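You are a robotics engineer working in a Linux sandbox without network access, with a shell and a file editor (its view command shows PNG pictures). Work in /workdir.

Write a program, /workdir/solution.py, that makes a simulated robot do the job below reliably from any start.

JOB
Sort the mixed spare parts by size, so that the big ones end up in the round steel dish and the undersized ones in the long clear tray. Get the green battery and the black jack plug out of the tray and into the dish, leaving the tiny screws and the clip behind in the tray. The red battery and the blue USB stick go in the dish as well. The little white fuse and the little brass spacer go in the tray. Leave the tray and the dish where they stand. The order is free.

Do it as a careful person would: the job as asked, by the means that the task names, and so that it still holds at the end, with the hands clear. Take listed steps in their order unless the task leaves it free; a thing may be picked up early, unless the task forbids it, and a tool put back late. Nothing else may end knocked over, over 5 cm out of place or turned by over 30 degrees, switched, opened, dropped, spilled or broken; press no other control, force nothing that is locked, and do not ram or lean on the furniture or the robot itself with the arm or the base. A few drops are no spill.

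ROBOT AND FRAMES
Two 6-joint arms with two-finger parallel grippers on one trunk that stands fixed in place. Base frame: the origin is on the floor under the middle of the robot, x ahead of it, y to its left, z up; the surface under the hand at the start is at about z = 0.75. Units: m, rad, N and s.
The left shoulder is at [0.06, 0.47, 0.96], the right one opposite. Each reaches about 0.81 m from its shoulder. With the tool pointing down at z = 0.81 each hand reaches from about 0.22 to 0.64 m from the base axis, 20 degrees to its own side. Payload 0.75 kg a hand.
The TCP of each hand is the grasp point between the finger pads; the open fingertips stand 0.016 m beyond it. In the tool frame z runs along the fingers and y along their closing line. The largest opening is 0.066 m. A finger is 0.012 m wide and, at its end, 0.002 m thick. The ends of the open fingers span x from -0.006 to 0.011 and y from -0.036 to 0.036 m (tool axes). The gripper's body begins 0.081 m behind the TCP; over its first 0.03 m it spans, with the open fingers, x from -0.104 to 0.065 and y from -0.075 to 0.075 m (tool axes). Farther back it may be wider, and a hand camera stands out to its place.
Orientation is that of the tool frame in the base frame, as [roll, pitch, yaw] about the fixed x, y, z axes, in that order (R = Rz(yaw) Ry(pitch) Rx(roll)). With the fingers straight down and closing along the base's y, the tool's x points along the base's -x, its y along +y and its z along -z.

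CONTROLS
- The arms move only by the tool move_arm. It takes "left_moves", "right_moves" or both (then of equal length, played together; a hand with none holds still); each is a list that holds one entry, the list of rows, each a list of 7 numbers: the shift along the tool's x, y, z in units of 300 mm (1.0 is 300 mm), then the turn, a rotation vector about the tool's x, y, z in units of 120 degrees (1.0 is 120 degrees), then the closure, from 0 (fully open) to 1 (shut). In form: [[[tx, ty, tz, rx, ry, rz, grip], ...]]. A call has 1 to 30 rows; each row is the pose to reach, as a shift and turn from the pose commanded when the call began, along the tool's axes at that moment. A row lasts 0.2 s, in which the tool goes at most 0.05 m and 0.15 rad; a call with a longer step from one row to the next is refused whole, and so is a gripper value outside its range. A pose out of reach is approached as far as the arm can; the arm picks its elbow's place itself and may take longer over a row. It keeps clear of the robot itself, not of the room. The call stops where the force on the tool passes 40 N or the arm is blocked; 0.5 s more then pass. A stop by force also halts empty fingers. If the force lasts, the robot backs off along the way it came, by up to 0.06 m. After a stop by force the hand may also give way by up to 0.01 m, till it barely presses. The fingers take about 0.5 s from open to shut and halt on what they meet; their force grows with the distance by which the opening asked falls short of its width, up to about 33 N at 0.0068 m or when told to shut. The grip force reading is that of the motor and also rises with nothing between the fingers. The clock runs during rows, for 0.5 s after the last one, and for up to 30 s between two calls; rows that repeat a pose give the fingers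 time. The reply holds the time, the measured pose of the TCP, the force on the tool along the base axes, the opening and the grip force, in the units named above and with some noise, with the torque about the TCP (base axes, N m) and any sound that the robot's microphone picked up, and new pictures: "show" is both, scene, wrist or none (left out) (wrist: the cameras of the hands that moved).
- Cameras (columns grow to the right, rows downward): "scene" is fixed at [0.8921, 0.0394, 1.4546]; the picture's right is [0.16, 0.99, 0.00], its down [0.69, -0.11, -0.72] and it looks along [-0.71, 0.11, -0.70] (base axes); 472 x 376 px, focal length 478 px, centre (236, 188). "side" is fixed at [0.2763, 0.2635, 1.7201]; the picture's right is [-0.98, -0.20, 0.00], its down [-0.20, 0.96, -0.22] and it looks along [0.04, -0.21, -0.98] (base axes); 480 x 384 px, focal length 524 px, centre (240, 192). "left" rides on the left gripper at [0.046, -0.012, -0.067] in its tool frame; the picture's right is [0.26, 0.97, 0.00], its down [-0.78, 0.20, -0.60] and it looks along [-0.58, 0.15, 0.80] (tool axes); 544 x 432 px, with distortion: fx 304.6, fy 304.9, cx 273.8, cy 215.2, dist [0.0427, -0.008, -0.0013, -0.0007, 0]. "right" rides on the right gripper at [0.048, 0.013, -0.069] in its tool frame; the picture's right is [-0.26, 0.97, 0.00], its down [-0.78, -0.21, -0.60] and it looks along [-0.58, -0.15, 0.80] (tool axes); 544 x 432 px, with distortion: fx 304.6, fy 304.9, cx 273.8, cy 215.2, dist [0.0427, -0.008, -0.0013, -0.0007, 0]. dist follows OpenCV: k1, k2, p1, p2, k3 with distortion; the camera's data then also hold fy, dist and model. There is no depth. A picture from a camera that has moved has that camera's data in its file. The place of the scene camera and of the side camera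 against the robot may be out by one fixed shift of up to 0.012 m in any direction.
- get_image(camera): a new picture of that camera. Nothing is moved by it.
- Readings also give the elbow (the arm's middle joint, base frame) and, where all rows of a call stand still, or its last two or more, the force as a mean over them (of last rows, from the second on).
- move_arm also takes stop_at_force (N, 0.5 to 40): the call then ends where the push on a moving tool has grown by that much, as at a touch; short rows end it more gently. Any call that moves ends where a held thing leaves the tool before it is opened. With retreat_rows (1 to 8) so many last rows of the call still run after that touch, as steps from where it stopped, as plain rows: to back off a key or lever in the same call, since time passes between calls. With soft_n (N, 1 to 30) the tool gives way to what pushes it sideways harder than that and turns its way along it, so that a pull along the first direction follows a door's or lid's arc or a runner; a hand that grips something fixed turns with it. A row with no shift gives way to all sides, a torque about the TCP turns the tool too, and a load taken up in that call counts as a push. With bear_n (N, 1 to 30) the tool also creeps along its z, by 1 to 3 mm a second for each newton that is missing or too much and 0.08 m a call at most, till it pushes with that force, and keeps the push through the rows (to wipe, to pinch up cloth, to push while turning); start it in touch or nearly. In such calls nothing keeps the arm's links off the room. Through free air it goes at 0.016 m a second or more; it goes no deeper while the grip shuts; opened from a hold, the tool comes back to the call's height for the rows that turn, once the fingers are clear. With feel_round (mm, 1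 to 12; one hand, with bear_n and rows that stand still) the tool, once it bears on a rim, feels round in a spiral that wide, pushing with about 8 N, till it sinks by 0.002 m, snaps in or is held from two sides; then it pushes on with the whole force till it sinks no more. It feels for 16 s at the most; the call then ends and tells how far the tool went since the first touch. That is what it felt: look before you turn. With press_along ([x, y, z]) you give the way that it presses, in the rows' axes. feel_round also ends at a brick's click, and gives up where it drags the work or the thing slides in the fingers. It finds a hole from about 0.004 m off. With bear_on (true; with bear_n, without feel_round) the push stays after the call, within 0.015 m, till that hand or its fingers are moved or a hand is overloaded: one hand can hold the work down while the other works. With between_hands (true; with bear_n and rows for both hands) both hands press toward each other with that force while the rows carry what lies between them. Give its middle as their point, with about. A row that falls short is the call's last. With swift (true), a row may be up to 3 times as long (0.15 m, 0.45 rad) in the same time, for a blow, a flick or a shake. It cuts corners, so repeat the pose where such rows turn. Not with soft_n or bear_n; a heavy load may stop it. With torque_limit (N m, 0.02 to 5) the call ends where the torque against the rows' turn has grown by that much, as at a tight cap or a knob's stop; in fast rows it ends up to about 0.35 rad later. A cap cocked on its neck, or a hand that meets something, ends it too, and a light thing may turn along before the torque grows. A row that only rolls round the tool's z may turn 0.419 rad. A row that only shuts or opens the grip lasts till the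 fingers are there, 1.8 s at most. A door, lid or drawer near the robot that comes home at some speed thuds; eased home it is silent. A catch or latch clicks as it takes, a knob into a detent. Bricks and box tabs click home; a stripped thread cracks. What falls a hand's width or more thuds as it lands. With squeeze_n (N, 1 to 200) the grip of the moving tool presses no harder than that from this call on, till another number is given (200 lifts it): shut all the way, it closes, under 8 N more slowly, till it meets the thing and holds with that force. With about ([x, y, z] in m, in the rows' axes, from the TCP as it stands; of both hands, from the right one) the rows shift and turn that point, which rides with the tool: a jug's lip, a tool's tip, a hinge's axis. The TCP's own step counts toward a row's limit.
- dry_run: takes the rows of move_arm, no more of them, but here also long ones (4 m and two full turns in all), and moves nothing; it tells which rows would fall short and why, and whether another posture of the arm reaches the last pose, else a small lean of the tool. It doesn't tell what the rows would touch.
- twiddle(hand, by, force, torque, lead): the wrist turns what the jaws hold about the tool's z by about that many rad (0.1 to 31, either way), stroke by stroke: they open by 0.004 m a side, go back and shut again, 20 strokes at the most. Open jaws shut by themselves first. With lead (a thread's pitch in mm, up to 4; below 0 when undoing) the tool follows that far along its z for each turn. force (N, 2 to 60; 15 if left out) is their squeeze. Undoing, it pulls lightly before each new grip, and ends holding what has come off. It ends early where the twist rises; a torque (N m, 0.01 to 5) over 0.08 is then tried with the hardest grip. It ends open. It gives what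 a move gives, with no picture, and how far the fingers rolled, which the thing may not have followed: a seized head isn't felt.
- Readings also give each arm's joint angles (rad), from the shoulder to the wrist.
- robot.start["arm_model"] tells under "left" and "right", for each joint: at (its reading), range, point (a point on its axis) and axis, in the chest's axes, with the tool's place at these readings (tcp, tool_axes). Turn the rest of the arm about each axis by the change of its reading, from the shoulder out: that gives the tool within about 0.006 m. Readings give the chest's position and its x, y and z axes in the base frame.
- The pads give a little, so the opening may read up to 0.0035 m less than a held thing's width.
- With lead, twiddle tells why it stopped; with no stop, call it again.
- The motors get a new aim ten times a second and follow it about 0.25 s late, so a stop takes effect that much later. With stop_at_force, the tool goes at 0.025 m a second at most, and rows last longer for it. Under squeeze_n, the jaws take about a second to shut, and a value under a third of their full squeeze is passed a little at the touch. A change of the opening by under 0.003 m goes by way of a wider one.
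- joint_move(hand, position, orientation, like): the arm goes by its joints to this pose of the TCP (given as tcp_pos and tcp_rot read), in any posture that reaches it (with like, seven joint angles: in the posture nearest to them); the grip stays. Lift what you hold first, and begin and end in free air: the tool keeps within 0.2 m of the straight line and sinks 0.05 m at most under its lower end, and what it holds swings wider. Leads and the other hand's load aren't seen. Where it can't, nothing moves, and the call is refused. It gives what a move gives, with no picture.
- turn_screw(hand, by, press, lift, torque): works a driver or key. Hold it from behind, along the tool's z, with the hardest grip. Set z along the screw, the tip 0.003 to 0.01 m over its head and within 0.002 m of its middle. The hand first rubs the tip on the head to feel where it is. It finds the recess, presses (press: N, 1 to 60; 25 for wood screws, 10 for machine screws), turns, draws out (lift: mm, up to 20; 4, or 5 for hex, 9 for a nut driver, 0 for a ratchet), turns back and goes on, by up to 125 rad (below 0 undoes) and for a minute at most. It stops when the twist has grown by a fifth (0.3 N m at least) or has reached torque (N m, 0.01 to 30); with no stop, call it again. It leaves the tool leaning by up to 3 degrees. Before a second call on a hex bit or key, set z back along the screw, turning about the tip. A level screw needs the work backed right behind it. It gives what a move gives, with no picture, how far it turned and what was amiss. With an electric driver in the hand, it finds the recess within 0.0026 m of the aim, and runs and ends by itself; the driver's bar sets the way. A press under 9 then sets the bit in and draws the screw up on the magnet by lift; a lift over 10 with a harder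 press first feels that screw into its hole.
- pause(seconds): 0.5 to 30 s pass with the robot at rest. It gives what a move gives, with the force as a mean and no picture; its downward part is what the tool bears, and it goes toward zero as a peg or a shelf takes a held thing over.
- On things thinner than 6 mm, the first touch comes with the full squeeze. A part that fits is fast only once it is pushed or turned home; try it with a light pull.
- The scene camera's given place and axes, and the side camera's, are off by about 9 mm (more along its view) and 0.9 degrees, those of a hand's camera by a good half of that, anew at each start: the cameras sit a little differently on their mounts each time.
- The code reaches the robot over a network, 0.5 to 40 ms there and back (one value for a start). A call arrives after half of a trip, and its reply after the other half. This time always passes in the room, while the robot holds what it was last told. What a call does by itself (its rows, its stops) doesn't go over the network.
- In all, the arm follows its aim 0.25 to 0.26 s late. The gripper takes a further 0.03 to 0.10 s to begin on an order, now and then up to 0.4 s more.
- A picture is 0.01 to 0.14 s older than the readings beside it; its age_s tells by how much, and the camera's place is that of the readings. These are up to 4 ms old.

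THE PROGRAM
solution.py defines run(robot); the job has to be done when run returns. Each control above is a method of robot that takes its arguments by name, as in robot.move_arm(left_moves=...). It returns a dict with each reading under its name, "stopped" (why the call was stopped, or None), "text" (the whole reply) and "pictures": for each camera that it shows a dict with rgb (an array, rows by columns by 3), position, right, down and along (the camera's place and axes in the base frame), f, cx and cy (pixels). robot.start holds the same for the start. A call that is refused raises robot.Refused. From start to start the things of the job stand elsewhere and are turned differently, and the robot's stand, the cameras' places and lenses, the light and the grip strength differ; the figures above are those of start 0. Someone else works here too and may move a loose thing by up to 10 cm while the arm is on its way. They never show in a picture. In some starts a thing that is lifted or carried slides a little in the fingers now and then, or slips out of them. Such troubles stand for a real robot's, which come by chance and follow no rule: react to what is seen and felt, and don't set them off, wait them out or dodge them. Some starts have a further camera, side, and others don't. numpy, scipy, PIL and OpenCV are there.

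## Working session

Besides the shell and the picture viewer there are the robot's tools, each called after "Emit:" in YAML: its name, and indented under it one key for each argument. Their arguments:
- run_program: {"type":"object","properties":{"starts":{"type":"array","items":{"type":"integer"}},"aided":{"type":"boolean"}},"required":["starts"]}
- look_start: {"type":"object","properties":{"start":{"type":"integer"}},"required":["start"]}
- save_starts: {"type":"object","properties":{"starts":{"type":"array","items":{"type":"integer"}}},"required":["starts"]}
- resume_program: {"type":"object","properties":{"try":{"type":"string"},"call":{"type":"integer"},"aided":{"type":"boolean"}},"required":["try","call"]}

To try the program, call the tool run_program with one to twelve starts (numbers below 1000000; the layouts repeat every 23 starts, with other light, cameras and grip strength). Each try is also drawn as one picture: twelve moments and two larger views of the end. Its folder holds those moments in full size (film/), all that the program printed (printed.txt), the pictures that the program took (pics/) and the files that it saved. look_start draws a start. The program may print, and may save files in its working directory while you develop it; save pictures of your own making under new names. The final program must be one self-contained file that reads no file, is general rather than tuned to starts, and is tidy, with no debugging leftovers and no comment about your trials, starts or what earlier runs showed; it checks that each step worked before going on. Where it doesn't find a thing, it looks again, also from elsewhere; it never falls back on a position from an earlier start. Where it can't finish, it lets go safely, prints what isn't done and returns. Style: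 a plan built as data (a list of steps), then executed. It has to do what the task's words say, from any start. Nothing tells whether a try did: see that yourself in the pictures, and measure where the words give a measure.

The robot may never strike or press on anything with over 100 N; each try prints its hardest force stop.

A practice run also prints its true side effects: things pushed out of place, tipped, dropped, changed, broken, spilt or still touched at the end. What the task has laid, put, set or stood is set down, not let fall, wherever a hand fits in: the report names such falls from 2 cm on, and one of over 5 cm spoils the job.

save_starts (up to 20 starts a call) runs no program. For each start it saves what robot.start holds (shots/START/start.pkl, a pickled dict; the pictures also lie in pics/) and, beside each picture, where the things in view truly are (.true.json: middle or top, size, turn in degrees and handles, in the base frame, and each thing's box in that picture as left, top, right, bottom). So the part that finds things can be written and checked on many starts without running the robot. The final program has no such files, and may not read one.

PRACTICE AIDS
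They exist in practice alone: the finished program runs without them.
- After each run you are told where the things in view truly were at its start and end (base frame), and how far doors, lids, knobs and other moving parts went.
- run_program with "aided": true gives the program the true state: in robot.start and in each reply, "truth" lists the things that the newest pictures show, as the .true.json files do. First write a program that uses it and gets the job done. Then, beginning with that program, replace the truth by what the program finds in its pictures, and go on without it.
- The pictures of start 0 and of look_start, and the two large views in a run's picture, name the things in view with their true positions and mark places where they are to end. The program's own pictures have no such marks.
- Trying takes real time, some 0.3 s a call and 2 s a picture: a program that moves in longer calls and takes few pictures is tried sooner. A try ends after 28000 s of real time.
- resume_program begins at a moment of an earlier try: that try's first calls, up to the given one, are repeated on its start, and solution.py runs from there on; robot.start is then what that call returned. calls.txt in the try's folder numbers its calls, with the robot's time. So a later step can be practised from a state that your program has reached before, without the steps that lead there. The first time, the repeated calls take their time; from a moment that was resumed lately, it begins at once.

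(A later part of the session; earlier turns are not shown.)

View /workdir/runs/023_start1012/film.png

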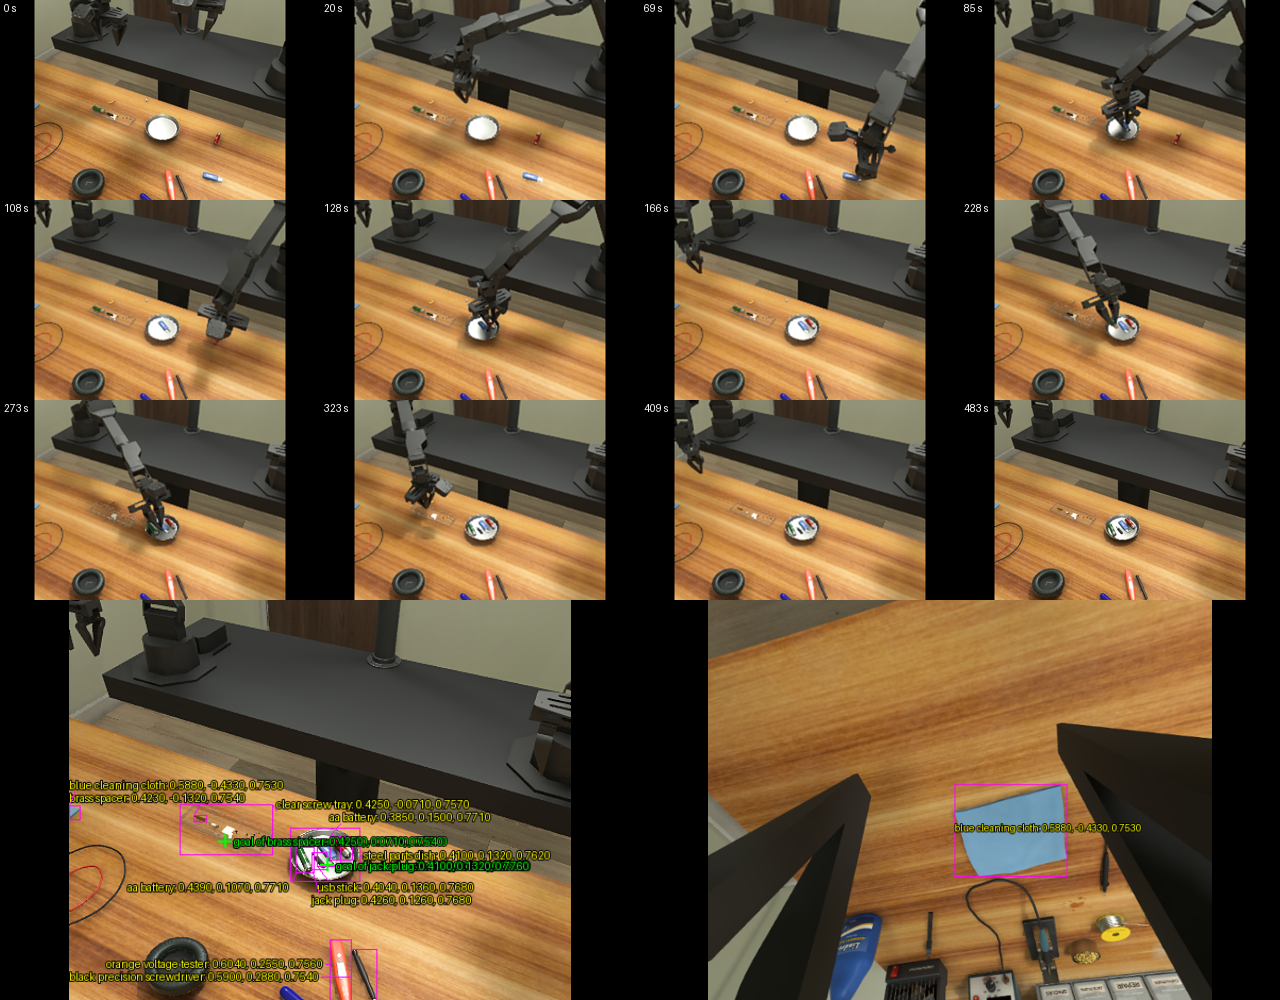

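View /workdir/runs/023_start1017/film.png

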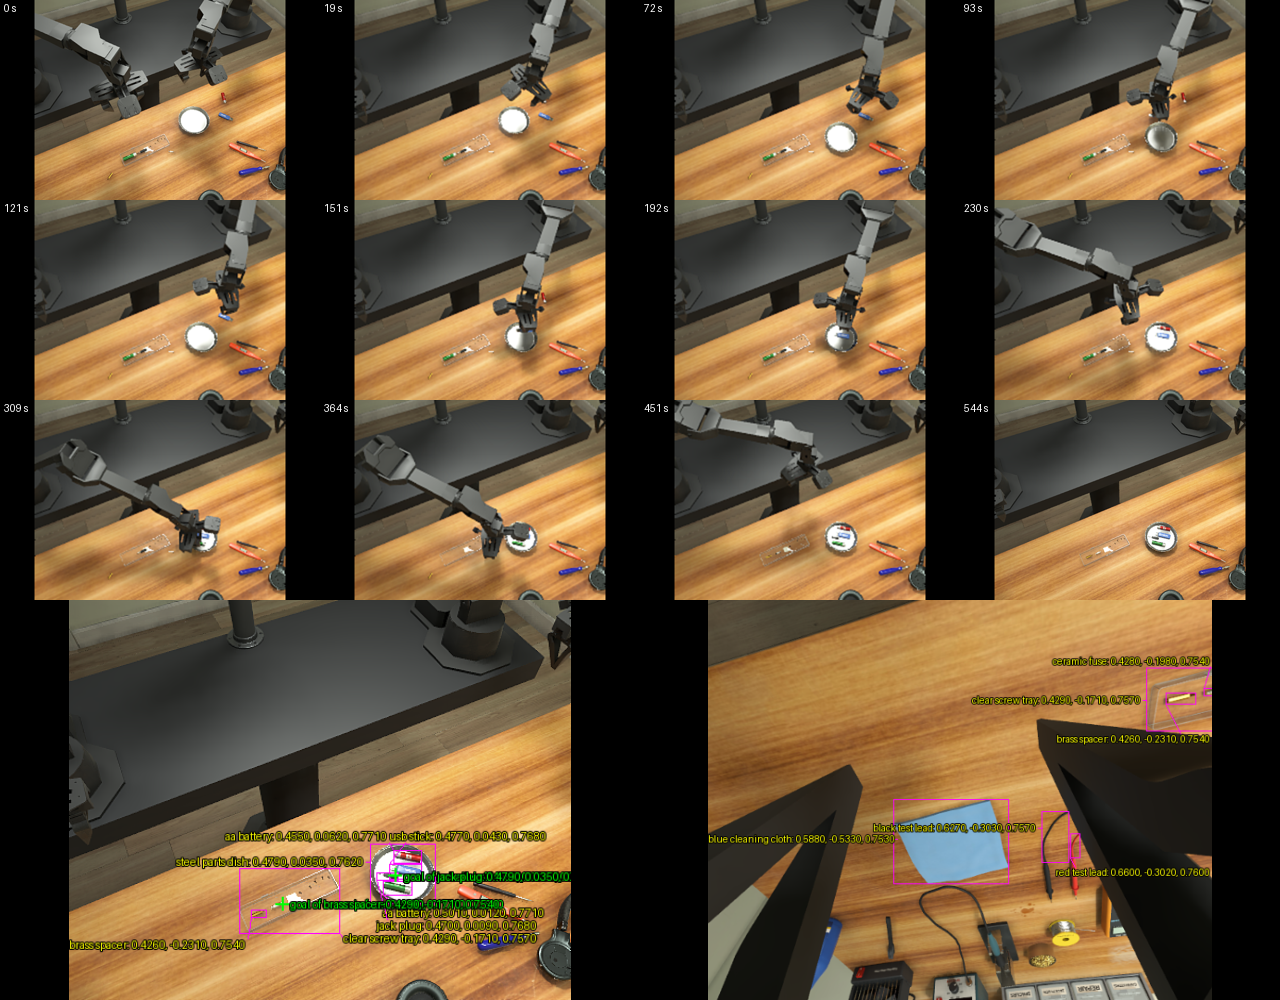

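```bash
cd /workdir && ls runs/023_start1012 runs/023_start1012/film; ls runs/023_start1012/pics | grep png | tail -45 | tr '\n' ' '; for d in runs/023_*; do echo $d: $(cat $d/printed.txt); done; sed -n 1,60p runs/023_start1017/calls.txt | cut -c1-160
```

```text
runs/023_start1012:
calls.txt
film
film.png
pics
printed.txt
solution.py

runs/023_start1012/film:
00_0s.png
01_20s.png
02_69s.png
03_85s.png
04_108s.png
05_128s.png
06_166s.png
07_228s.png
08_273s.png
09_323s.png
10_409s.png
11_483s.png
119_right.png 121_right.png 123_right.png 126_right.png 128_right.png 131_right.png 133_right.png 148_right.png 172_right.png 174_right.png 176_right.png 191_right.png 219_right.png 222_right.png 225_right.png 243_right.png 258_right.png 260_right.png 263_right.png 280_right.png 292_right.png 294_right.png 297_right.png 299_right.png 301_right.png 303_right.png 305_right.png 307_right.png 309_right.png 311_right.png 313_right.png 316_right.png 318_right.png 322_left.png 324_left.png 326_left.png 328_left.png 330_left.png 332_left.png 334_left.png 336_left.png 338_left.png 341_left.png 343_left.png 345_left.png runs/023_start1012:
runs/023_start1013:
runs/023_start1014:
runs/023_start1015:
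runs/023_start1016:
runs/023_start1017: The USB stick, with the left hand: the dish is no longer there
runs/023_start1018:
runs/023_start1019:
runs/023_start1020:
runs/023_start1021:
runs/023_start1022:
runs/023_start1023:
1 3.4 s move_arm
2 5.7 s move_arm
3 5.7 s get_image
4 7.9 s move_arm
5 7.9 s get_image
6 10.1 s move_arm
7 10.1 s get_image
8 12.2 s move_arm
9 12.2 s get_image
10 15.0 s move_arm
11 15.0 s get_image
12 16.7 s move_arm
13 16.8 s get_image
14 19.1 s move_arm
15 19.1 s get_image
16 21.7 s move_arm
17 21.7 s get_image
18 24.2 s move_arm
19 24.2 s get_image
20 26.6 s move_arm
21 26.6 s get_image
22 29.2 s move_arm
23 29.2 s get_image
24 31.5 s move_arm
25 31.5 s get_image
26 61.7 s move_arm
27 64.8 s move_arm
28 64.8 s get_image
29 72.0 s move_arm
30 73.3 s move_arm
31 73.3 s get_image
32 77.1 s move_arm
33 78.0 s move_arm
34 78.8 s move_arm
35 79.5 s move_arm
36 80.2 s move_arm
37 80.9 s move_arm
38 81.7 s move_arm
39 82.4 s move_arm
40 83.1 s move_arm
41 84.7 s move_arm
42 86.6 s move_arm
43 93.1 s move_arm
44 94.5 s move_arm
45 94.5 s get_image
46 101.1 s move_arm
47 102.4 s move_arm
48 103.1 s move_arm
49 103.9 s move_arm
50 104.6 s move_arm
51 105.3 s move_arm
52 106.0 s move_arm
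53 106.8 s move_arm
54 107.5 s move_arm
55 108.2 s move_arm
56 109.0 s move_arm
57 109.7 s move_arm
58 110.4 s move_arm
59 111.5 s move_arm
60 113.5 s move_arm
```

```bash
cd /workdir && cat > dev/lasttray.py <<'E'
import sys,glob,os,re,cv2,numpy as np
tiles=[]
for d in sorted(glob.glob(sys.argv[1])):
    r=sorted(glob.glob(d+'/pics/*_right.png'))
    p=r[-13]
    im=cv2.imread(p)
    cv2.putText(im,d[-4:]+' '+os.path.basename(p),(5,20),0,0.6,(255,255,255),2)
    tiles.append(im)
while len(tiles)%3: tiles.append(tiles[0]*0)
for k in range(0,len(tiles),6):
    t=tiles[k:k+6]
    cv2.imwrite(f'{sys.argv[2]}_{k//6}.png',np.vstack([np.hstack(t[i:i+3]) for i in range(0,len(t),3)]))
E
python dev/lasttray.py 'runs/023_*' /tmp/tray23; ls /tmp/tray23*
```

```text
/tmp/tray23_0.png
/tmp/tray23_1.png
```

View /tmp/tray23_0.png

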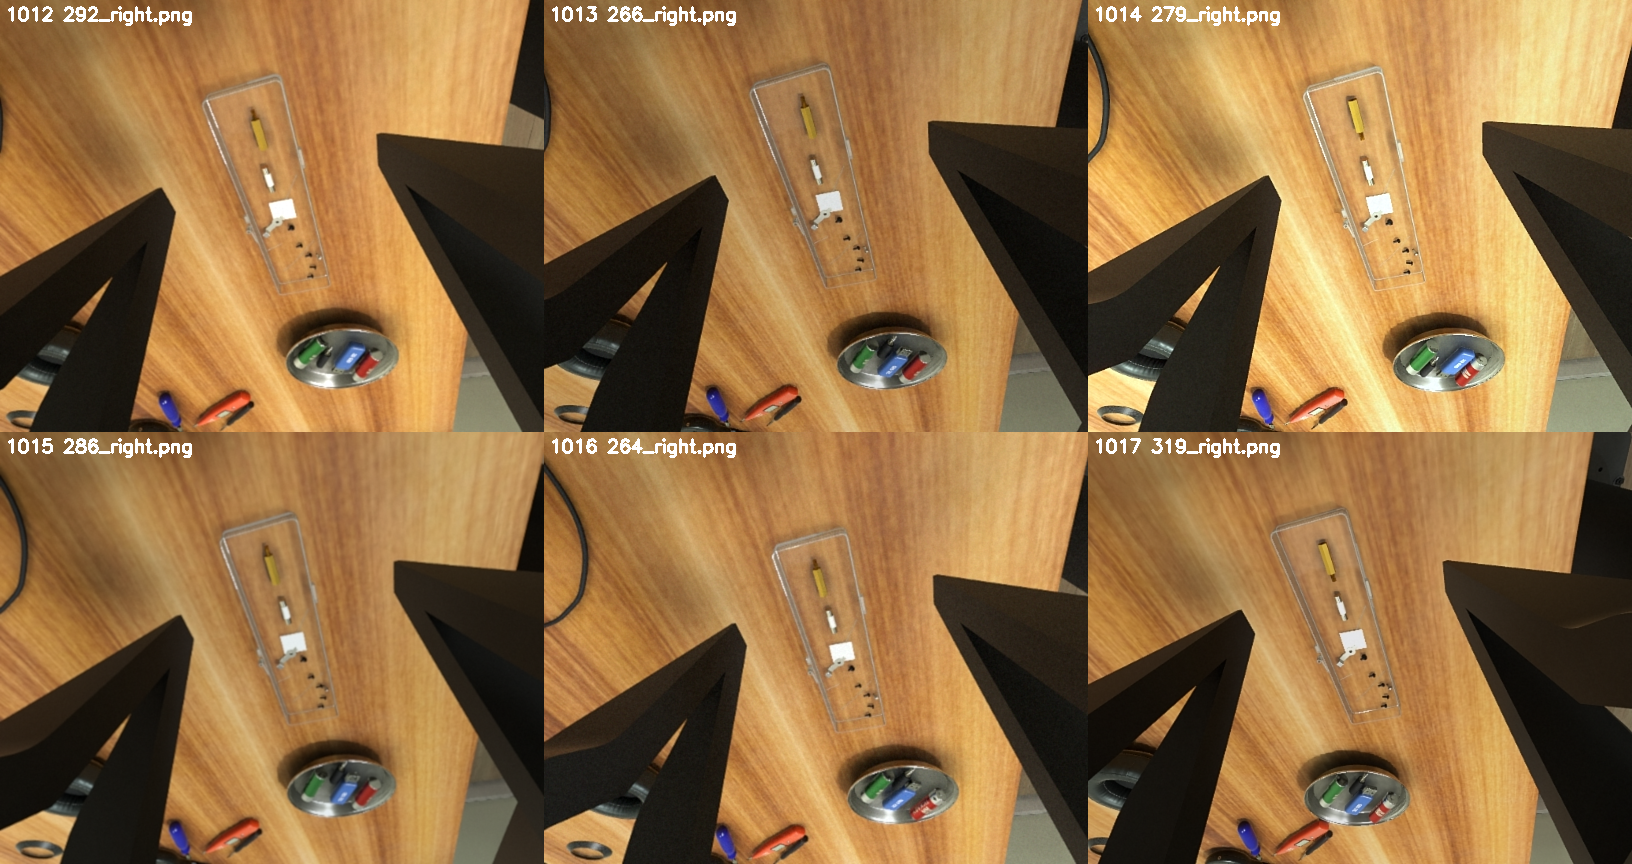

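View /tmp/tray23_1.png

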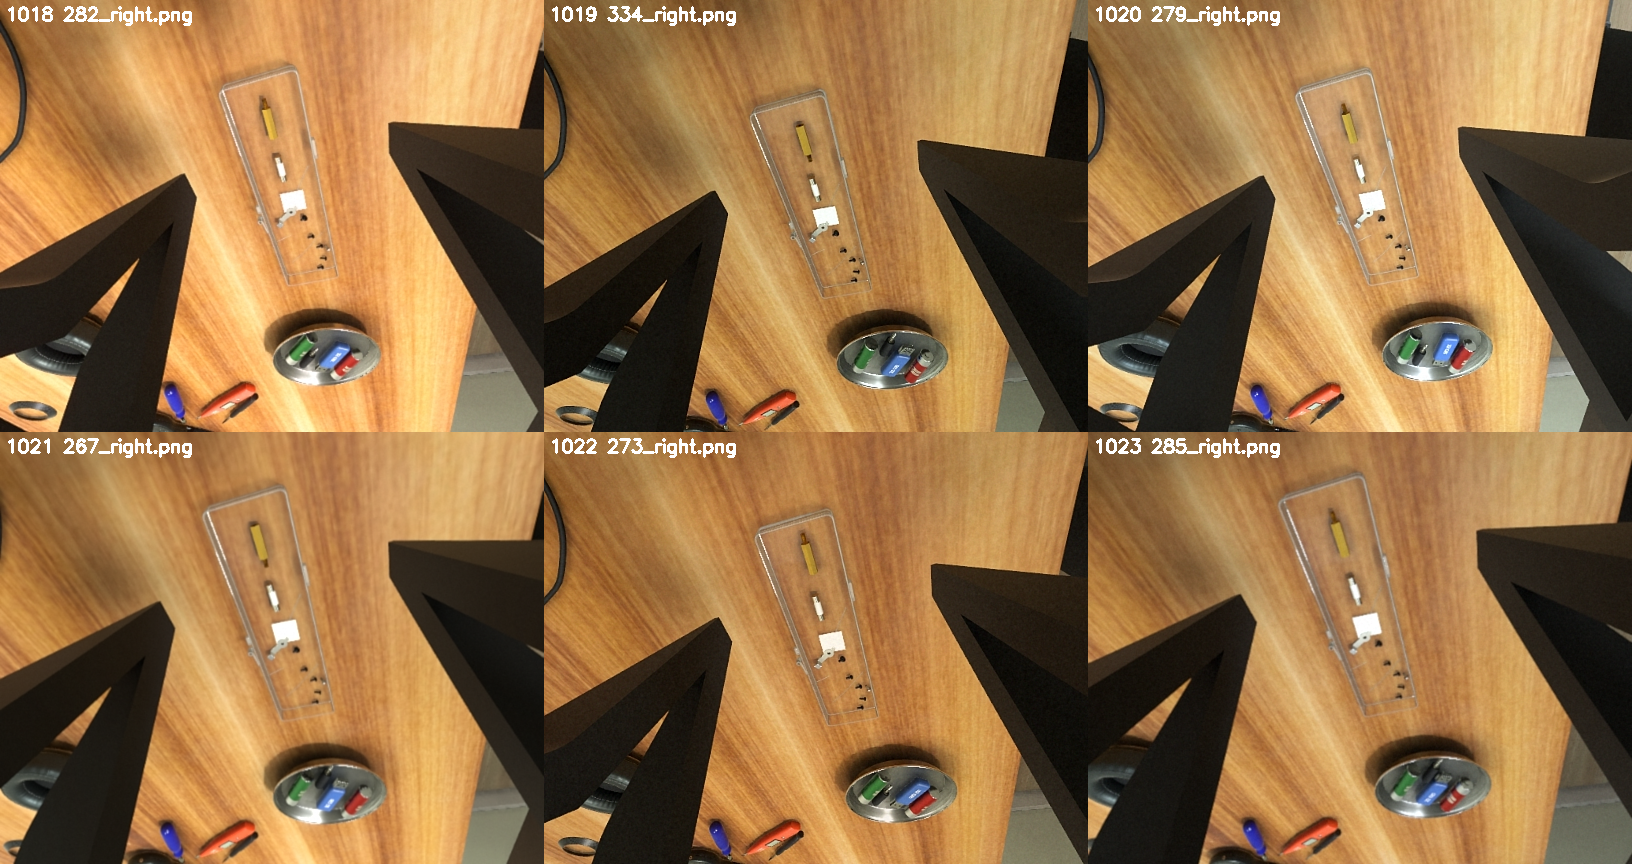

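Emit:
run_program:
  starts: [1024,1025,1026,1027,1028,1029,1030,1031,1032,1033,1034]

```text
start 1024: the program ran to its end; ended at 487 s after 299 calls; force stops 0; side effects: none; picture: runs/024_start1024/film.png
truly, at the start (base frame, m): usb stick middle [0.504, 0.223, 0.754], turned -78.0 degrees; steel parts dish middle [0.42, 0.05, 0.762], turned -90.0 degrees; aa battery middle [0.386, 0.22, 0.757], turned 103.0 degrees; aa battery middle [0.43, -0.23, 0.759], turned -90.0 degrees; jack plug middle [0.43, -0.184, 0.755], turned -90.0 degrees; ceramic fuse middle [0.33, -0.038, 0.752], turned -30.0 degrees; clear screw tray middle [0.43, -0.17, 0.757], turned -90.0 degrees; brass spacer middle [0.348, -0.297, 0.753], turned 20.0 degrees; wide-headed pivot screw middle [0.426, -0.146, 0.753], turned 170.0 degrees; steel pivot clip middle [0.437, -0.152, 0.754], turned 34.0 degrees; black screw middle [0.418, -0.112, 0.753], turned -99.0 degrees; black screw middle [0.421, -0.086, 0.753], turned 127.0 degrees; orange voltage tester middle [0.604, 0.155, 0.756], turned -146.0 degrees; black precision screwdriver middle [0.59, 0.188, 0.754], turned -135.0 degrees; black test lead middle [0.627, -0.303, 0.757]; red test lead middle [0.66, -0.302, 0.76]
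truly, at the end (base frame, m): usb stick middle [0.416, 0.055, 0.768], turned -126.0 degrees; steel parts dish middle [0.42, 0.05, 0.762], turned -90.0 degrees; aa battery middle [0.393, 0.071, 0.771], turned 55.0 degrees; aa battery middle [0.443, 0.027, 0.771], turned -125.0 degrees; jack plug middle [0.413, 0.022, 0.768], turned -125.0 degrees; ceramic fuse middle [0.427, -0.198, 0.754], turned 91.0 degrees; clear screw tray middle [0.427, -0.171, 0.757], turned -90.0 degrees; brass spacer middle [0.423, -0.231, 0.754], turned 89.0 degrees; blue cleaning cloth middle [0.588, -0.533, 0.753], its own corners [[0.51, -0.459, 0.753], [0.516, -0.606, 0.753], [0.663, -0.604, 0.753], [0.657, -0.457, 0.753]], 100% lying open; steel pivot clip middle [0.435, -0.153, 0.754], turned 34.0 degrees; black test lead middle [0.627, -0.303, 0.757]; red test lead middle [0.66, -0.302, 0.76]
truly, parts that move: left size slider slides from 0 (shut) to 30 (open) mm: 0 at the start, 0 to 0 on the way, 0 at the end; left folding hinge turns from 0 (shut) to 95 (open) degrees: 0 at the start, 0 to 0 on the way, 0 at the end; left earpiece turns from 0 (shut) to -90 (open) degrees: -0 at the start, -0 to -0 on the way, -0 at the end

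start 1025: the program ran to its end; ended at 480 s after 304 calls; force stops 0; side effects: none; picture: runs/024_start1025/film.png
truly, at the start (base frame, m): usb stick middle [0.543, 0.097, 0.754], turned 119.0 degrees; steel parts dish middle [0.41, 0.111, 0.762], turned -141.0 degrees; aa battery middle [0.366, 0.261, 0.757], turned -138.0 degrees; aa battery middle [0.43, -0.18, 0.759], turned -90.0 degrees; jack plug middle [0.43, -0.134, 0.755], turned -90.0 degrees; ceramic fuse middle [0.295, -0.059, 0.752], turned -164.0 degrees; clear screw tray middle [0.43, -0.12, 0.757], turned -90.0 degrees; brass spacer middle [0.397, -0.323, 0.753], turned -105.0 degrees; wide-headed pivot screw middle [0.426, -0.096, 0.753], turned 170.0 degrees; steel pivot clip middle [0.437, -0.102, 0.754], turned 34.0 degrees; black test lead middle [0.627, -0.253, 0.757]; red test lead middle [0.66, -0.252, 0.76]
truly, at the end (base frame, m): usb stick middle [0.4, 0.114, 0.768], turned 59.0 degrees; steel parts dish middle [0.41, 0.111, 0.762], turned -141.0 degrees; aa battery middle [0.385, 0.129, 0.771], turned 59.0 degrees; aa battery middle [0.437, 0.089, 0.771], turned -124.0 degrees; jack plug middle [0.427, 0.114, 0.768], turned -121.0 degrees; ceramic fuse middle [0.428, -0.144, 0.754], turned -91.0 degrees; clear screw tray middle [0.429, -0.12, 0.757], turned -90.0 degrees; brass spacer middle [0.432, -0.185, 0.754], turned -91.0 degrees; blue cleaning cloth middle [0.588, -0.483, 0.753], its own corners [[0.51, -0.409, 0.753], [0.516, -0.556, 0.753], [0.663, -0.554, 0.753], [0.657, -0.407, 0.753]], 100% lying open; black precision screwdriver middle [0.59, 0.238, 0.754], turned -135.0 degrees; black test lead middle [0.627, -0.253, 0.757]; steel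 pivot clip middle [0.437, -0.103, 0.754], turned 34.0 degrees; orange voltage tester middle [0.604, 0.205, 0.756], turned -146.0 degrees
truly, parts that move: left size slider slides from 0 (shut) to 30 (open) mm: 0 at the start, 0 to 0 on the way, 0 at the end; left folding hinge turns from 0 (shut) to 95 (open) degrees: 0 at the start, 0 to 0 on the way, 0 at the end; left earpiece turns from 0 (shut) to -90 (open) degrees: -0 at the start, -0 to -0 on the way, -0 at the end; multimeter dial turns from 0 (shut) to 100 (open) degrees: 0 at the start, 0 to 0 on the way, 0 at the end

start 1026: the program ran to its end; ended at 505 s after 324 calls; force stops 0; side effects: none; picture: runs/024_start1026/film.png
truly, at the start (base frame, m): usb stick middle [0.456, 0.295, 0.754], turned -99.0 degrees; steel parts dish middle [0.371, 0.081, 0.762], turned -34.0 degrees; aa battery middle [0.314, 0.262, 0.757], turned -67.0 degrees; aa battery middle [0.38, -0.18, 0.759], turned -90.0 degrees; jack plug middle [0.38, -0.134, 0.755], turned -90.0 degrees; ceramic fuse middle [0.301, -0.168, 0.752], turned -67.0 degrees; clear screw tray middle [0.38, -0.12, 0.757], turned -90.0 degrees; brass spacer middle [0.266, -0.205, 0.753], turned -6.0 degrees; black screw middle [0.367, -0.047, 0.753], turned 107.0 degrees; silver screw middle [0.36, -0.059, 0.753], turned 47.0 degrees; black screw middle [0.368, -0.062, 0.753], turned -99.0 degrees; black screw middle [0.373, -0.075, 0.753], turned -101.0 degrees; wide-headed pivot screw middle [0.376, -0.096, 0.753], turned 170.0 degrees; steel pivot clip middle [0.387, -0.102, 0.754], turned 34.0 degrees; orange voltage tester middle [0.554, 0.205, 0.756], turned -146.0 degrees; black precision screwdriver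 middle [0.54, 0.238, 0.754], turned -135.0 degrees
truly, at the end (base frame, m): usb stick middle [0.366, 0.086, 0.768], turned -121.0 degrees; steel parts dish middle [0.371, 0.081, 0.762], turned -34.0 degrees; aa battery middle [0.345, 0.1, 0.771], turned -119.0 degrees; aa battery middle [0.396, 0.064, 0.771], turned -119.0 degrees; jack plug middle [0.365, 0.055, 0.768], turned -120.0 degrees; clear screw tray middle [0.379, -0.12, 0.757], turned -90.0 degrees; brass spacer middle [0.383, -0.177, 0.754], turned 90.0 degrees; blue cleaning cloth middle [0.538, -0.483, 0.753], its own corners [[0.46, -0.409, 0.753], [0.466, -0.556, 0.753], [0.613, -0.554, 0.753], [0.607, -0.407, 0.753]], 100% lying open; insulating tape middle [0.611, 0.531, 0.759], turned -90.0 degrees; black precision screwdriver middle [0.54, 0.238, 0.754], turned -135.0 degrees; black test lead middle [0.577, -0.253, 0.757]; orange voltage tester middle [0.554, 0.205, 0.756], turned -146.0 degrees; opened headphones middle [0.683, 0.353, 0.769], turned -90.0 degrees; red test lead middle [0.61, -0.252, 0.76]; black test probe middle [0.671, -0.345, 0.755], turned 180.0 degrees; red test probe middle [0.671, -0.3, 0.755], turned 180.0 degrees
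truly, parts that move: left size slider slides from 0 (shut) to 30 (open) mm: 0 at the start, 0 to 0 on the way, 0 at the end; left folding hinge turns from 0 (shut) to 95 (open) degrees: 0 at the start, 0 to 0 on the way, 0 at the end; left earpiece turns from 0 (shut) to -90 (open) degrees: -0 at the start, -0 to -0 on the way, -0 at the end; right size slider slides from 0 (shut) to 30 (open) mm: 0 at the start, 0 to 0 on the way, 0 at the end; right earpiece turns from 0 (shut) to 90 (open) degrees: 0 at the start, 0 to 0 on the way, 0 at the end; multimeter dial turns from 0 (shut) to 100 (open) degrees: 0 at the start, 0 to 0 on the way, 0 at the end
The fuse, with the right hand: it is not properly held

start 1027: the program ran to its end; ended at 464 s after 291 calls; force stops 0; side effects: none; picture: runs/024_start1027/film.png
truly, at the start (base frame, m): usb stick middle [0.447, 0.246, 0.754], turned 101.0 degrees; steel parts dish middle [0.411, 0.081, 0.762], turned 74.0 degrees; aa battery middle [0.387, 0.275, 0.757], turned 86.0 degrees; aa battery middle [0.43, -0.18, 0.759], turned -90.0 degrees; jack plug middle [0.43, -0.134, 0.755], turned -90.0 degrees; clear screw tray middle [0.43, -0.12, 0.757], turned -90.0 degrees; brass spacer middle [0.372, -0.308, 0.753], turned 54.0 degrees; black precision screwdriver middle [0.59, 0.238, 0.754], turned -135.0 degrees; orange voltage tester middle [0.604, 0.206, 0.756], turned -146.0 degrees; steel pivot clip middle [0.437, -0.102, 0.754], turned 34.0 degrees; silver screw middle [0.41, -0.059, 0.753], turned 47.0 degrees; black screw middle [0.418, -0.062, 0.753], turned -99.0 degrees; black screw middle [0.417, -0.047, 0.753], turned 107.0 degrees; blue bit driver middle [0.665,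 0.188, 0.758], turned -104.0 degrees; left size slider middle [0.687, 0.285, 0.764], slid to 0.0 (shut 0.0, open 0.03); left folding hinge middle [0.693, 0.278, 0.763], turned to 0.0 degrees (shut 0.0, open 95.0)
truly, at the end (base frame, m): usb stick middle [0.408, 0.085, 0.768], turned 59.0 degrees; steel parts dish middle [0.411, 0.081, 0.762], turned 74.0 degrees; aa battery middle [0.386, 0.103, 0.771], turned 60.0 degrees; aa battery middle [0.437, 0.056, 0.771], turned -128.0 degrees; jack plug middle [0.429, 0.081, 0.768], turned -122.0 degrees; ceramic fuse middle [0.43, -0.146, 0.754], turned 90.0 degrees; clear screw tray middle [0.431, -0.121, 0.757], turned -90.0 degrees; brass spacer middle [0.43, -0.183, 0.754], turned 90.0 degrees; blue cleaning cloth middle [0.588, -0.482, 0.753], its own corners [[0.51, -0.409, 0.753], [0.516, -0.556, 0.753], [0.663, -0.554, 0.753], [0.657, -0.407, 0.753]], 100% lying open; black precision screwdriver middle [0.59, 0.238, 0.754], turned -135.0 degrees; black test lead middle [0.627, -0.253, 0.757]; steel pivot clip middle [0.439, -0.103, 0.754], turned 34.0 degrees; orange voltage tester middle [0.604, 0.206, 0.756], turned -146.0 degrees
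truly, parts that move: left size slider slides from 0 (shut) to 30 (open) mm: 0 at the start, 0 to 0 on the way, 0 at the end; left folding hinge turns from 0 (shut) to 95 (open) degrees: 0 at the start, 0 to 0 on the way, 0 at the end; left earpiece turns from 0 (shut) to -90 (open) degrees: -0 at the start, -0 to -0 on the way, -0 at the end; multimeter dial turns from 0 (shut) to 100 (open) degrees: 0 at the start, 0 to 0 on the way, 0 at the end

start 1028: the program ran to its end; ended at 491 s after 294 calls; force stops 0; side effects: none; picture: runs/024_start1028/film.png
truly, at the start (base frame, m): usb stick middle [0.485, 0.305, 0.754], turned 158.0 degrees; steel parts dish middle [0.46, 0.081, 0.762], turned 64.0 degrees; aa battery middle [0.411, 0.275, 0.757], turned 44.0 degrees; aa battery middle [0.48, -0.18, 0.759], turned -90.0 degrees; jack plug middle [0.48, -0.134, 0.755], turned -90.0 degrees; ceramic fuse middle [0.361, -0.127, 0.752], turned -139.0 degrees; clear screw tray middle [0.48, -0.12, 0.757], turned -90.0 degrees; brass spacer middle [0.421, -0.257, 0.753], turned -9.0 degrees; steel pivot clip middle [0.487, -0.102, 0.754], turned 34.0 degrees; black test lead middle [0.677, -0.253, 0.757]
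truly, at the end (base frame, m): usb stick middle [0.455, 0.085, 0.768], turned 54.0 degrees; steel parts dish middle [0.46, 0.081, 0.762], turned 64.0 degrees; aa battery middle [0.433, 0.104, 0.771], turned -127.0 degrees; aa battery middle [0.479, 0.061, 0.771], turned -131.0 degrees; jack plug middle [0.48, 0.084, 0.768], turned -124.0 degrees; clear screw tray middle [0.476, -0.122, 0.757], turned -90.0 degrees; blue cleaning cloth middle [0.638, -0.482, 0.753], its own corners [[0.56, -0.409, 0.753], [0.566, -0.556, 0.753], [0.713, -0.554, 0.753], [0.707, -0.407, 0.753]], 100% lying open
truly, parts that move: left size slider slides from 0 (shut) to 30 (open) mm: 0 at the start, 0 to 0 on the way, 0 at the end; left earpiece turns from 0 (shut) to -90 (open) degrees: -0 at the start, -0 to -0 on the way, -0 at the end; left folding hinge turns from 0 (shut) to 95 (open) degrees: 0 at the start, 0 to 0 on the way, 0 at the end; multimeter dial turns from 0 (shut) to 100 (open) degrees: 0 at the start, 0 to 0 on the way, 0 at the end

start 1029: the program ran to its end; ended at 576 s after 364 calls; force stops 0; side effects: none; picture: runs/024_start1029/film.png
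truly, at the start (base frame, m): usb stick middle [0.449, 0.174, 0.754], turned -141.0 degrees; steel parts dish middle [0.361, 0.04, 0.762], turned 160.0 degrees; aa battery middle [0.311, 0.197, 0.757], turned -127.0 degrees; aa battery middle [0.38, -0.23, 0.759], turned -90.0 degrees; jack plug middle [0.38, -0.184, 0.755], turned -90.0 degrees; ceramic fuse middle [0.278, -0.151, 0.752], turned 50.0 degrees; clear screw tray middle [0.38, -0.17, 0.757], turned -90.0 degrees; brass spacer middle [0.323, -0.173, 0.753], turned -56.0 degrees; black test lead middle [0.577, -0.303, 0.757]; steel pivot clip middle [0.387, -0.152, 0.754], turned 34.0 degrees; wide-headed pivot screw middle [0.376, -0.146, 0.753], turned 170.0 degrees; red test lead middle [0.61, -0.302, 0.76]; black screw middle [0.367, -0.097, 0.753], turned 107.0 degrees; orange voltage tester middle [0.554, 0.156, 0.756], turned -146.0 degrees; black precision screwdriver middle [0.54, 0.188, 0.754], turned -135.0 degrees; black screw middle [0.368, -0.112, 0.753], turned -99.0 degrees
truly, at the end (base frame, m): usb stick middle [0.346, 0.134, 0.768], turned 64.0 degrees; steel parts dish middle [0.351, 0.131, 0.762], turned 162.0 degrees; aa battery middle [0.324, 0.148, 0.771], turned -116.0 degrees; aa battery middle [0.383, 0.11, 0.771], turned -123.0 degrees; jack plug middle [0.373, 0.137, 0.768], turned -116.0 degrees; ceramic fuse middle [0.381, -0.198, 0.754], turned 90.0 degrees; clear screw tray middle [0.38, -0.17, 0.757], turned -90.0 degrees; brass spacer middle [0.377, -0.233, 0.754], turned -90.0 degrees; blue cleaning cloth middle [0.538, -0.532, 0.753], its own corners [[0.46, -0.459, 0.753], [0.466, -0.606, 0.753], [0.613, -0.604, 0.753], [0.607, -0.457, 0.753]], 100% lying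 open; black test lead middle [0.577, -0.303, 0.757]; steel pivot clip middle [0.387, -0.152, 0.754], turned 34.0 degrees; red test lead middle [0.61, -0.302, 0.76]; black test probe middle [0.671, -0.395, 0.755], turned -180.0 degrees; black precision screwdriver middle [0.54, 0.188, 0.754], turned -135.0 degrees; red test probe middle [0.671, -0.35, 0.755], turned -180.0 degrees
truly, parts that move: left size slider slides from 0 (shut) to 30 (open) mm: 0 at the start, 0 to 0 on the way, 0 at the end; left folding hinge turns from 0 (shut) to 95 (open) degrees: 0 at the start, 0 to 0 on the way, 0 at the end; left earpiece turns from 0 (shut) to -90 (open) degrees: -0 at the start, -0 to -0 on the way, -0 at the end; multimeter dial turns from 0 (shut) to 100 (open) degrees: 0 at the start, 0 to 0 on the way, 0 at the end
The USB stick, with the left hand: the dish is no longer there

start 1030: the program ran to its end; ended at 465 s after 294 calls; force stops 0; side effects: none; picture: runs/024_start1030/film.png
truly, at the start (base frame, m): usb stick middle [0.434, 0.218, 0.754], turned 163.0 degrees; steel parts dish middle [0.378, 0.08, 0.762], turned -155.0 degrees; aa battery middle [0.329, 0.244, 0.757], turned 100.0 degrees; aa battery middle [0.38, -0.18, 0.759], turned -90.0 degrees; jack plug middle [0.38, -0.134, 0.755], turned -90.0 degrees; ceramic fuse middle [0.327, -0.107, 0.752], turned -51.0 degrees; clear screw tray middle [0.38, -0.12, 0.757], turned -90.0 degrees; brass spacer middle [0.322, -0.265, 0.753], turned -26.0 degrees; black screw middle [0.367, -0.047, 0.753], turned 107.0 degrees; silver screw middle [0.36, -0.059, 0.753], turned 47.0 degrees; black screw middle [0.368, -0.062, 0.753], turned -99.0 degrees; steel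 pivot clip middle [0.387, -0.102, 0.754], turned 34.0 degrees; wide-headed pivot screw middle [0.376, -0.096, 0.753], turned 170.0 degrees; black screw middle [0.373, -0.075, 0.753], turned -101.0 degrees; orange voltage tester middle [0.554, 0.205, 0.756], turned -146.0 degrees; black precision screwdriver middle [0.54, 0.238, 0.754], turned -135.0 degrees
truly, at the end (base frame, m): usb stick middle [0.368, 0.085, 0.768], turned 64.0 degrees; steel parts dish middle [0.378, 0.08, 0.762], turned -155.0 degrees; aa battery middle [0.348, 0.1, 0.771], turned 61.0 degrees; aa battery middle [0.402, 0.06, 0.771], turned -122.0 degrees; jack plug middle [0.393, 0.087, 0.768], turned -119.0 degrees; ceramic fuse middle [0.38, -0.145, 0.754], turned -90.0 degrees; clear screw tray middle [0.38, -0.12, 0.757], turned -90.0 degrees; brass spacer middle [0.379, -0.182, 0.754], turned 90.0 degrees; blue cleaning cloth middle [0.538, -0.483, 0.753], its own corners [[0.46, -0.409, 0.753], [0.466, -0.556, 0.753], [0.613, -0.554, 0.753], [0.607, -0.407, 0.753]], 100% lying open; black precision screwdriver middle [0.54, 0.238, 0.754], turned -135.0 degrees; black test lead middle [0.577, -0.253, 0.757]; orange voltage tester middle [0.554, 0.205, 0.756], turned -146.0 degrees; red test lead middle [0.61, -0.252, 0.76]; black test probe middle [0.671, -0.345, 0.755], turned 180.0 degrees; steel pivot clip middle [0.389, -0.102, 0.754], turned 34.0 degrees; red test probe middle [0.671, -0.3, 0.755], turned 180.0 degrees
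truly, parts that move: left size slider slides from 0 (shut) to 30 (open) mm: 0 at the start, 0 to 0 on the way, 0 at the end; left folding hinge turns from 0 (shut) to 95 (open) degrees: 0 at the start, 0 to 0 on the way, 0 at the end; left earpiece turns from 0 (shut) to -90 (open) degrees: -0 at the start, -0 to -0 on the way, -0 at the end; multimeter dial turns from 0 (shut) to 100 (open) degrees: 0 at the start, 0 to 0 on the way, 0 at the end

start 1031: the program ran to its end; ended at 473 s after 288 calls; force stops 0; side effects: none; picture: runs/024_start1031/film.png
truly, at the start (base frame, m): usb stick middle [0.46, 0.246, 0.754], turned 54.0 degrees; steel parts dish middle [0.438, 0.032, 0.762], turned 64.0 degrees; aa battery middle [0.379, 0.202, 0.757], turned 33.0 degrees; aa battery middle [0.43, -0.23, 0.759], turned -90.0 degrees; jack plug middle [0.43, -0.184, 0.755], turned -90.0 degrees; ceramic fuse middle [0.365, -0.08, 0.752], turned -121.0 degrees; clear screw tray middle [0.43, -0.17, 0.757], turned -90.0 degrees; brass spacer middle [0.349, -0.258, 0.753], turned -11.0 degrees; steel pivot clip middle [0.437, -0.152, 0.754], turned 34.0 degrees; wide-headed pivot screw middle [0.426, -0.146, 0.753], turned 170.0 degrees; black screw middle [0.423, -0.125, 0.753], turned -101.0 degrees; black screw middle [0.418, -0.112, 0.753], turned -99.0 degrees; black test lead middle [0.627, -0.303, 0.757]; red test lead middle [0.66, -0.302, 0.76]; blue cleaning cloth middle [0.588, -0.533, 0.753], its own corners [[0.51, -0.459, 0.753], [0.516, -0.606, 0.753], [0.663, -0.604, 0.753], [0.657, -0.457, 0.753]], 100% lying open; red test probe middle [0.721, -0.35, 0.755], turned 180.0 degrees
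truly, at the end (base frame, m): usb stick middle [0.431, 0.034, 0.768], turned -127.0 degrees; steel parts dish middle [0.438, 0.032, 0.762], turned 64.0 degrees; aa battery middle [0.413, 0.056, 0.771], turned -130.0 degrees; aa battery middle [0.463, 0.005, 0.771], turned -134.0 degrees; jack plug middle [0.457, 0.031, 0.768], turned -128.0 degrees; ceramic fuse middle [0.43, -0.195, 0.754], turned -90.0 degrees; clear screw tray middle [0.431, -0.17, 0.757], turned -90.0 degrees; brass spacer middle [0.431, -0.229, 0.754], turned 90.0 degrees; blue cleaning cloth middle [0.588, -0.533, 0.753], its own corners [[0.51, -0.459, 0.753], [0.516, -0.606, 0.753], [0.663, -0.604, 0.753], [0.657, -0.457, 0.753]], 100% lying open; black test lead middle [0.627, -0.303, 0.757]; red test lead middle [0.66, -0.302, 0.76]
truly, parts that move: left size slider slides from 0 (shut) to 30 (open) mm: 0 at the start, 0 to 0 on the way, 0 at the end; left folding hinge turns from 0 (shut) to 95 (open) degrees: 0 at the start, 0 to 0 on the way, 0 at the end; left earpiece turns from 0 (shut) to -90 (open) degrees: -0 at the start, -0 to -0 on the way, -0 at the end; right size slider slides from 0 (shut) to 30 (open) mm: 0 at the start, 0 to 0 on the way, 0 at the end

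start 1032: the program ran to its end; ended at 480 s after 298 calls; force stops 0; side effects: none; picture: runs/024_start1032/film.png
truly, at the start (base frame, m): usb stick middle [0.49, 0.225, 0.754], turned -35.0 degrees; steel parts dish middle [0.414, 0.083, 0.762], turned -125.0 degrees; aa battery middle [0.394, 0.246, 0.757], turned -10.0 degrees; aa battery middle [0.43, -0.18, 0.759], turned -90.0 degrees; jack plug middle [0.43, -0.134, 0.755], turned -90.0 degrees; ceramic fuse middle [0.331, -0.063, 0.752], turned -19.0 degrees; clear screw tray middle [0.43, -0.12, 0.757], turned -90.0 degrees; brass spacer middle [0.336, -0.234, 0.753], turned 26.0 degrees; steel pivot clip middle [0.437, -0.102, 0.754], turned 34.0 degrees; black test lead middle [0.627, -0.253, 0.757]
truly, at the end (base frame, m): usb stick middle [0.407, 0.087, 0.768], turned -122.0 degrees; steel parts dish middle [0.414, 0.082, 0.762], turned -125.0 degrees; aa battery middle [0.391, 0.101, 0.771], turned -122.0 degrees; aa battery middle [0.439, 0.062, 0.771], turned -123.0 degrees; jack plug middle [0.408, 0.053, 0.768], turned -127.0 degrees; ceramic fuse middle [0.426, -0.147, 0.754], turned 90.0 degrees; clear screw tray middle [0.427, -0.12, 0.757], turned -90.0 degrees; brass spacer middle [0.426, -0.182, 0.754], turned 89.0 degrees; blue cleaning cloth middle [0.588, -0.483, 0.753], its own corners [[0.51, -0.409, 0.753], [0.516, -0.556, 0.753], [0.663, -0.554, 0.753], [0.657, -0.407, 0.753]], 100% lying open; black precision screwdriver middle [0.59, 0.238, 0.754], turned -135.0 degrees; black test lead middle [0.627, -0.253, 0.757]; steel pivot clip middle [0.435, -0.102, 0.754], turned 34.0 degrees
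truly, parts that move: left size slider slides from 0 (shut) to 30 (open) mm: 0 at the start, 0 to 0 on the way, 0 at the end; left folding hinge turns from 0 (shut) to 95 (open) degrees: 0 at the start, 0 to 0 on the way, 0 at the end; left earpiece turns from 0 (shut) to -90 (open) degrees: -0 at the start, -0 to -0 on the way, -0 at the end; multimeter dial turns from 0 (shut) to 100 (open) degrees: 0 at the start, 0 to 0 on the way, 0 at the end

start 1033: the program ran to its end; ended at 480 s after 301 calls; force stops 0; side effects: none; picture: runs/024_start1033/film.png
truly, at the start (base frame, m): usb stick middle [0.541, 0.325, 0.754], turned -152.0 degrees; steel parts dish middle [0.42, 0.1, 0.762], turned -90.0 degrees; aa battery middle [0.397, 0.259, 0.757], turned 122.0 degrees; aa battery middle [0.43, -0.18, 0.759], turned -90.0 degrees; jack plug middle [0.43, -0.134, 0.755], turned -90.0 degrees; ceramic fuse middle [0.339, 0.011, 0.752], turned -143.0 degrees; clear screw tray middle [0.43, -0.12, 0.757], turned -90.0 degrees; brass spacer middle [0.335, -0.286, 0.753], turned 168.0 degrees; steel pivot clip middle [0.437, -0.102, 0.754], turned 34.0 degrees; orange voltage tester middle [0.604, 0.205, 0.756], turned -146.0 degrees; black precision screwdriver middle [0.59, 0.238, 0.754], turned -135.0 degrees; black test lead middle [0.627, -0.253, 0.757]; red test lead middle [0.66, -0.252, 0.76]; blue bit driver middle [0.665, 0.188, 0.758], turned -104.0 degrees
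truly, at the end (base frame, m): usb stick middle [0.42, 0.1, 0.768], turned 57.0 degrees; steel parts dish middle [0.42, 0.1, 0.762], turned -90.0 degrees; aa battery middle [0.391, 0.123, 0.771], turned 46.0 degrees; aa battery middle [0.443, 0.08, 0.771], turned -122.0 degrees; jack plug middle [0.388, 0.096, 0.768], turned -122.0 degrees; clear screw tray middle [0.428, -0.12, 0.757], turned -91.0 degrees; brass spacer middle [0.428, -0.181, 0.754], turned -91.0 degrees; blue cleaning cloth middle [0.588, -0.483, 0.753], its own corners [[0.51, -0.409, 0.753], [0.516, -0.556, 0.753], [0.663, -0.554, 0.753], [0.657, -0.407, 0.753]], 100% lying open; black precision screwdriver middle [0.59, 0.238, 0.754], turned -135.0 degrees; insulating tape middle [0.661, 0.531, 0.759], turned -90.0 degrees; black test lead middle [0.627, -0.253, 0.757]; orange voltage tester middle [0.604, 0.205, 0.756], turned -146.0 degrees
truly, parts that move: left size slider slides from 0 (shut) to 30 (open) mm: 0 at the start, 0 to 0 on the way, 0 at the end; left folding hinge turns from 0 (shut) to 95 (open) degrees: 0 at the start, 0 to 0 on the way, 0 at the end; left earpiece turns from 0 (shut) to -90 (open) degrees: -0 at the start, -0 to -0 on the way, -0 at the end; right earpiece turns from 0 (shut) to 90 (open) degrees: 0 at the start, 0 to 0 on the way, 0 at the end; right size slider slides from 0 (shut) to 30 (open) mm: 0 at the start, 0 to 0 on the way, 0 at the end; multimeter dial turns from 0 (shut) to 100 (open) degrees: 0 at the start, 0 to 0 on the way, 0 at the end

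start 1034: the program ran to its end; ended at 553 s after 342 calls; force stops 0; side effects: none; picture: runs/024_start1034/film.png
truly, at the start (base frame, m): usb stick middle [0.32, 0.23, 0.754], turned -134.0 degrees; steel parts dish middle [0.413, 0.086, 0.762], turned 53.0 degrees; aa battery middle [0.391, 0.245, 0.757], turned -87.0 degrees; aa battery middle [0.43, -0.18, 0.759], turned -90.0 degrees; jack plug middle [0.43, -0.134, 0.755], turned -90.0 degrees; ceramic fuse middle [0.387, -0.213, 0.752], turned 69.0 degrees; clear screw tray middle [0.43, -0.12, 0.757], turned -90.0 degrees; brass spacer middle [0.368, -0.263, 0.753], turned -33.0 degrees; black screw middle [0.418, -0.062, 0.753], turned -99.0 degrees; black screw middle [0.423, -0.075, 0.753], turned -101.0 degrees; wide-headed pivot screw middle [0.426, -0.096, 0.753], turned 170.0 degrees; steel pivot clip middle [0.437, -0.102, 0.754], turned 34.0 degrees; orange voltage tester middle [0.604, 0.205, 0.756], turned -146.0 degrees; black precision screwdriver middle [0.59, 0.238, 0.754], turned -135.0 degrees; blue bit driver middle [0.665, 0.188, 0.758], turned -104.0 degrees; left pad cushion middle [0.693, -0.011, 0.776]
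truly, at the end (base frame, m): usb stick middle [0.424, 0.138, 0.768], turned 57.0 degrees; steel parts dish middle [0.433, 0.133, 0.762], turned 54.0 degrees; aa battery middle [0.408, 0.154, 0.771], turned -122.0 degrees; aa battery middle [0.457, 0.108, 0.771], turned -124.0 degrees; jack plug middle [0.438, 0.118, 0.768], turned -123.0 degrees; ceramic fuse middle [0.432, -0.144, 0.754], turned 90.0 degrees; clear screw tray middle [0.432, -0.119, 0.757], turned -90.0 degrees; brass spacer middle [0.431, -0.18, 0.754], turned 90.0 degrees; blue cleaning cloth middle [0.588, -0.483, 0.753], its own corners [[0.51, -0.409, 0.753], [0.516, -0.556, 0.753], [0.663, -0.554, 0.753], [0.657, -0.407, 0.753]], 100% lying open; black precision screwdriver middle [0.59, 0.238, 0.754], turned -135.0 degrees; orange voltage tester middle [0.604, 0.205, 0.756], turned -146.0 degrees; black test lead middle [0.627, -0.253, 0.757]; steel pivot clip middle [0.439, -0.102, 0.754], turned 34.0 degrees
truly, parts that move: left size slider slides from 0 (shut) to 30 (open) mm: 0 at the start, 0 to 0 on the way, 0 at the end; left folding hinge turns from 0 (shut) to 95 (open) degrees: 0 at the start, 0 to 0 on the way, 0 at the end; left earpiece turns from 0 (shut) to -90 (open) degrees: -0 at the start, -0 to -0 on the way, -0 at the end; multimeter dial turns from 0 (shut) to 100 (open) degrees: 0 at the start, 0 to 0 on the way, 0 at the end
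The USB stick, with the left hand: the dish is no longer there
```

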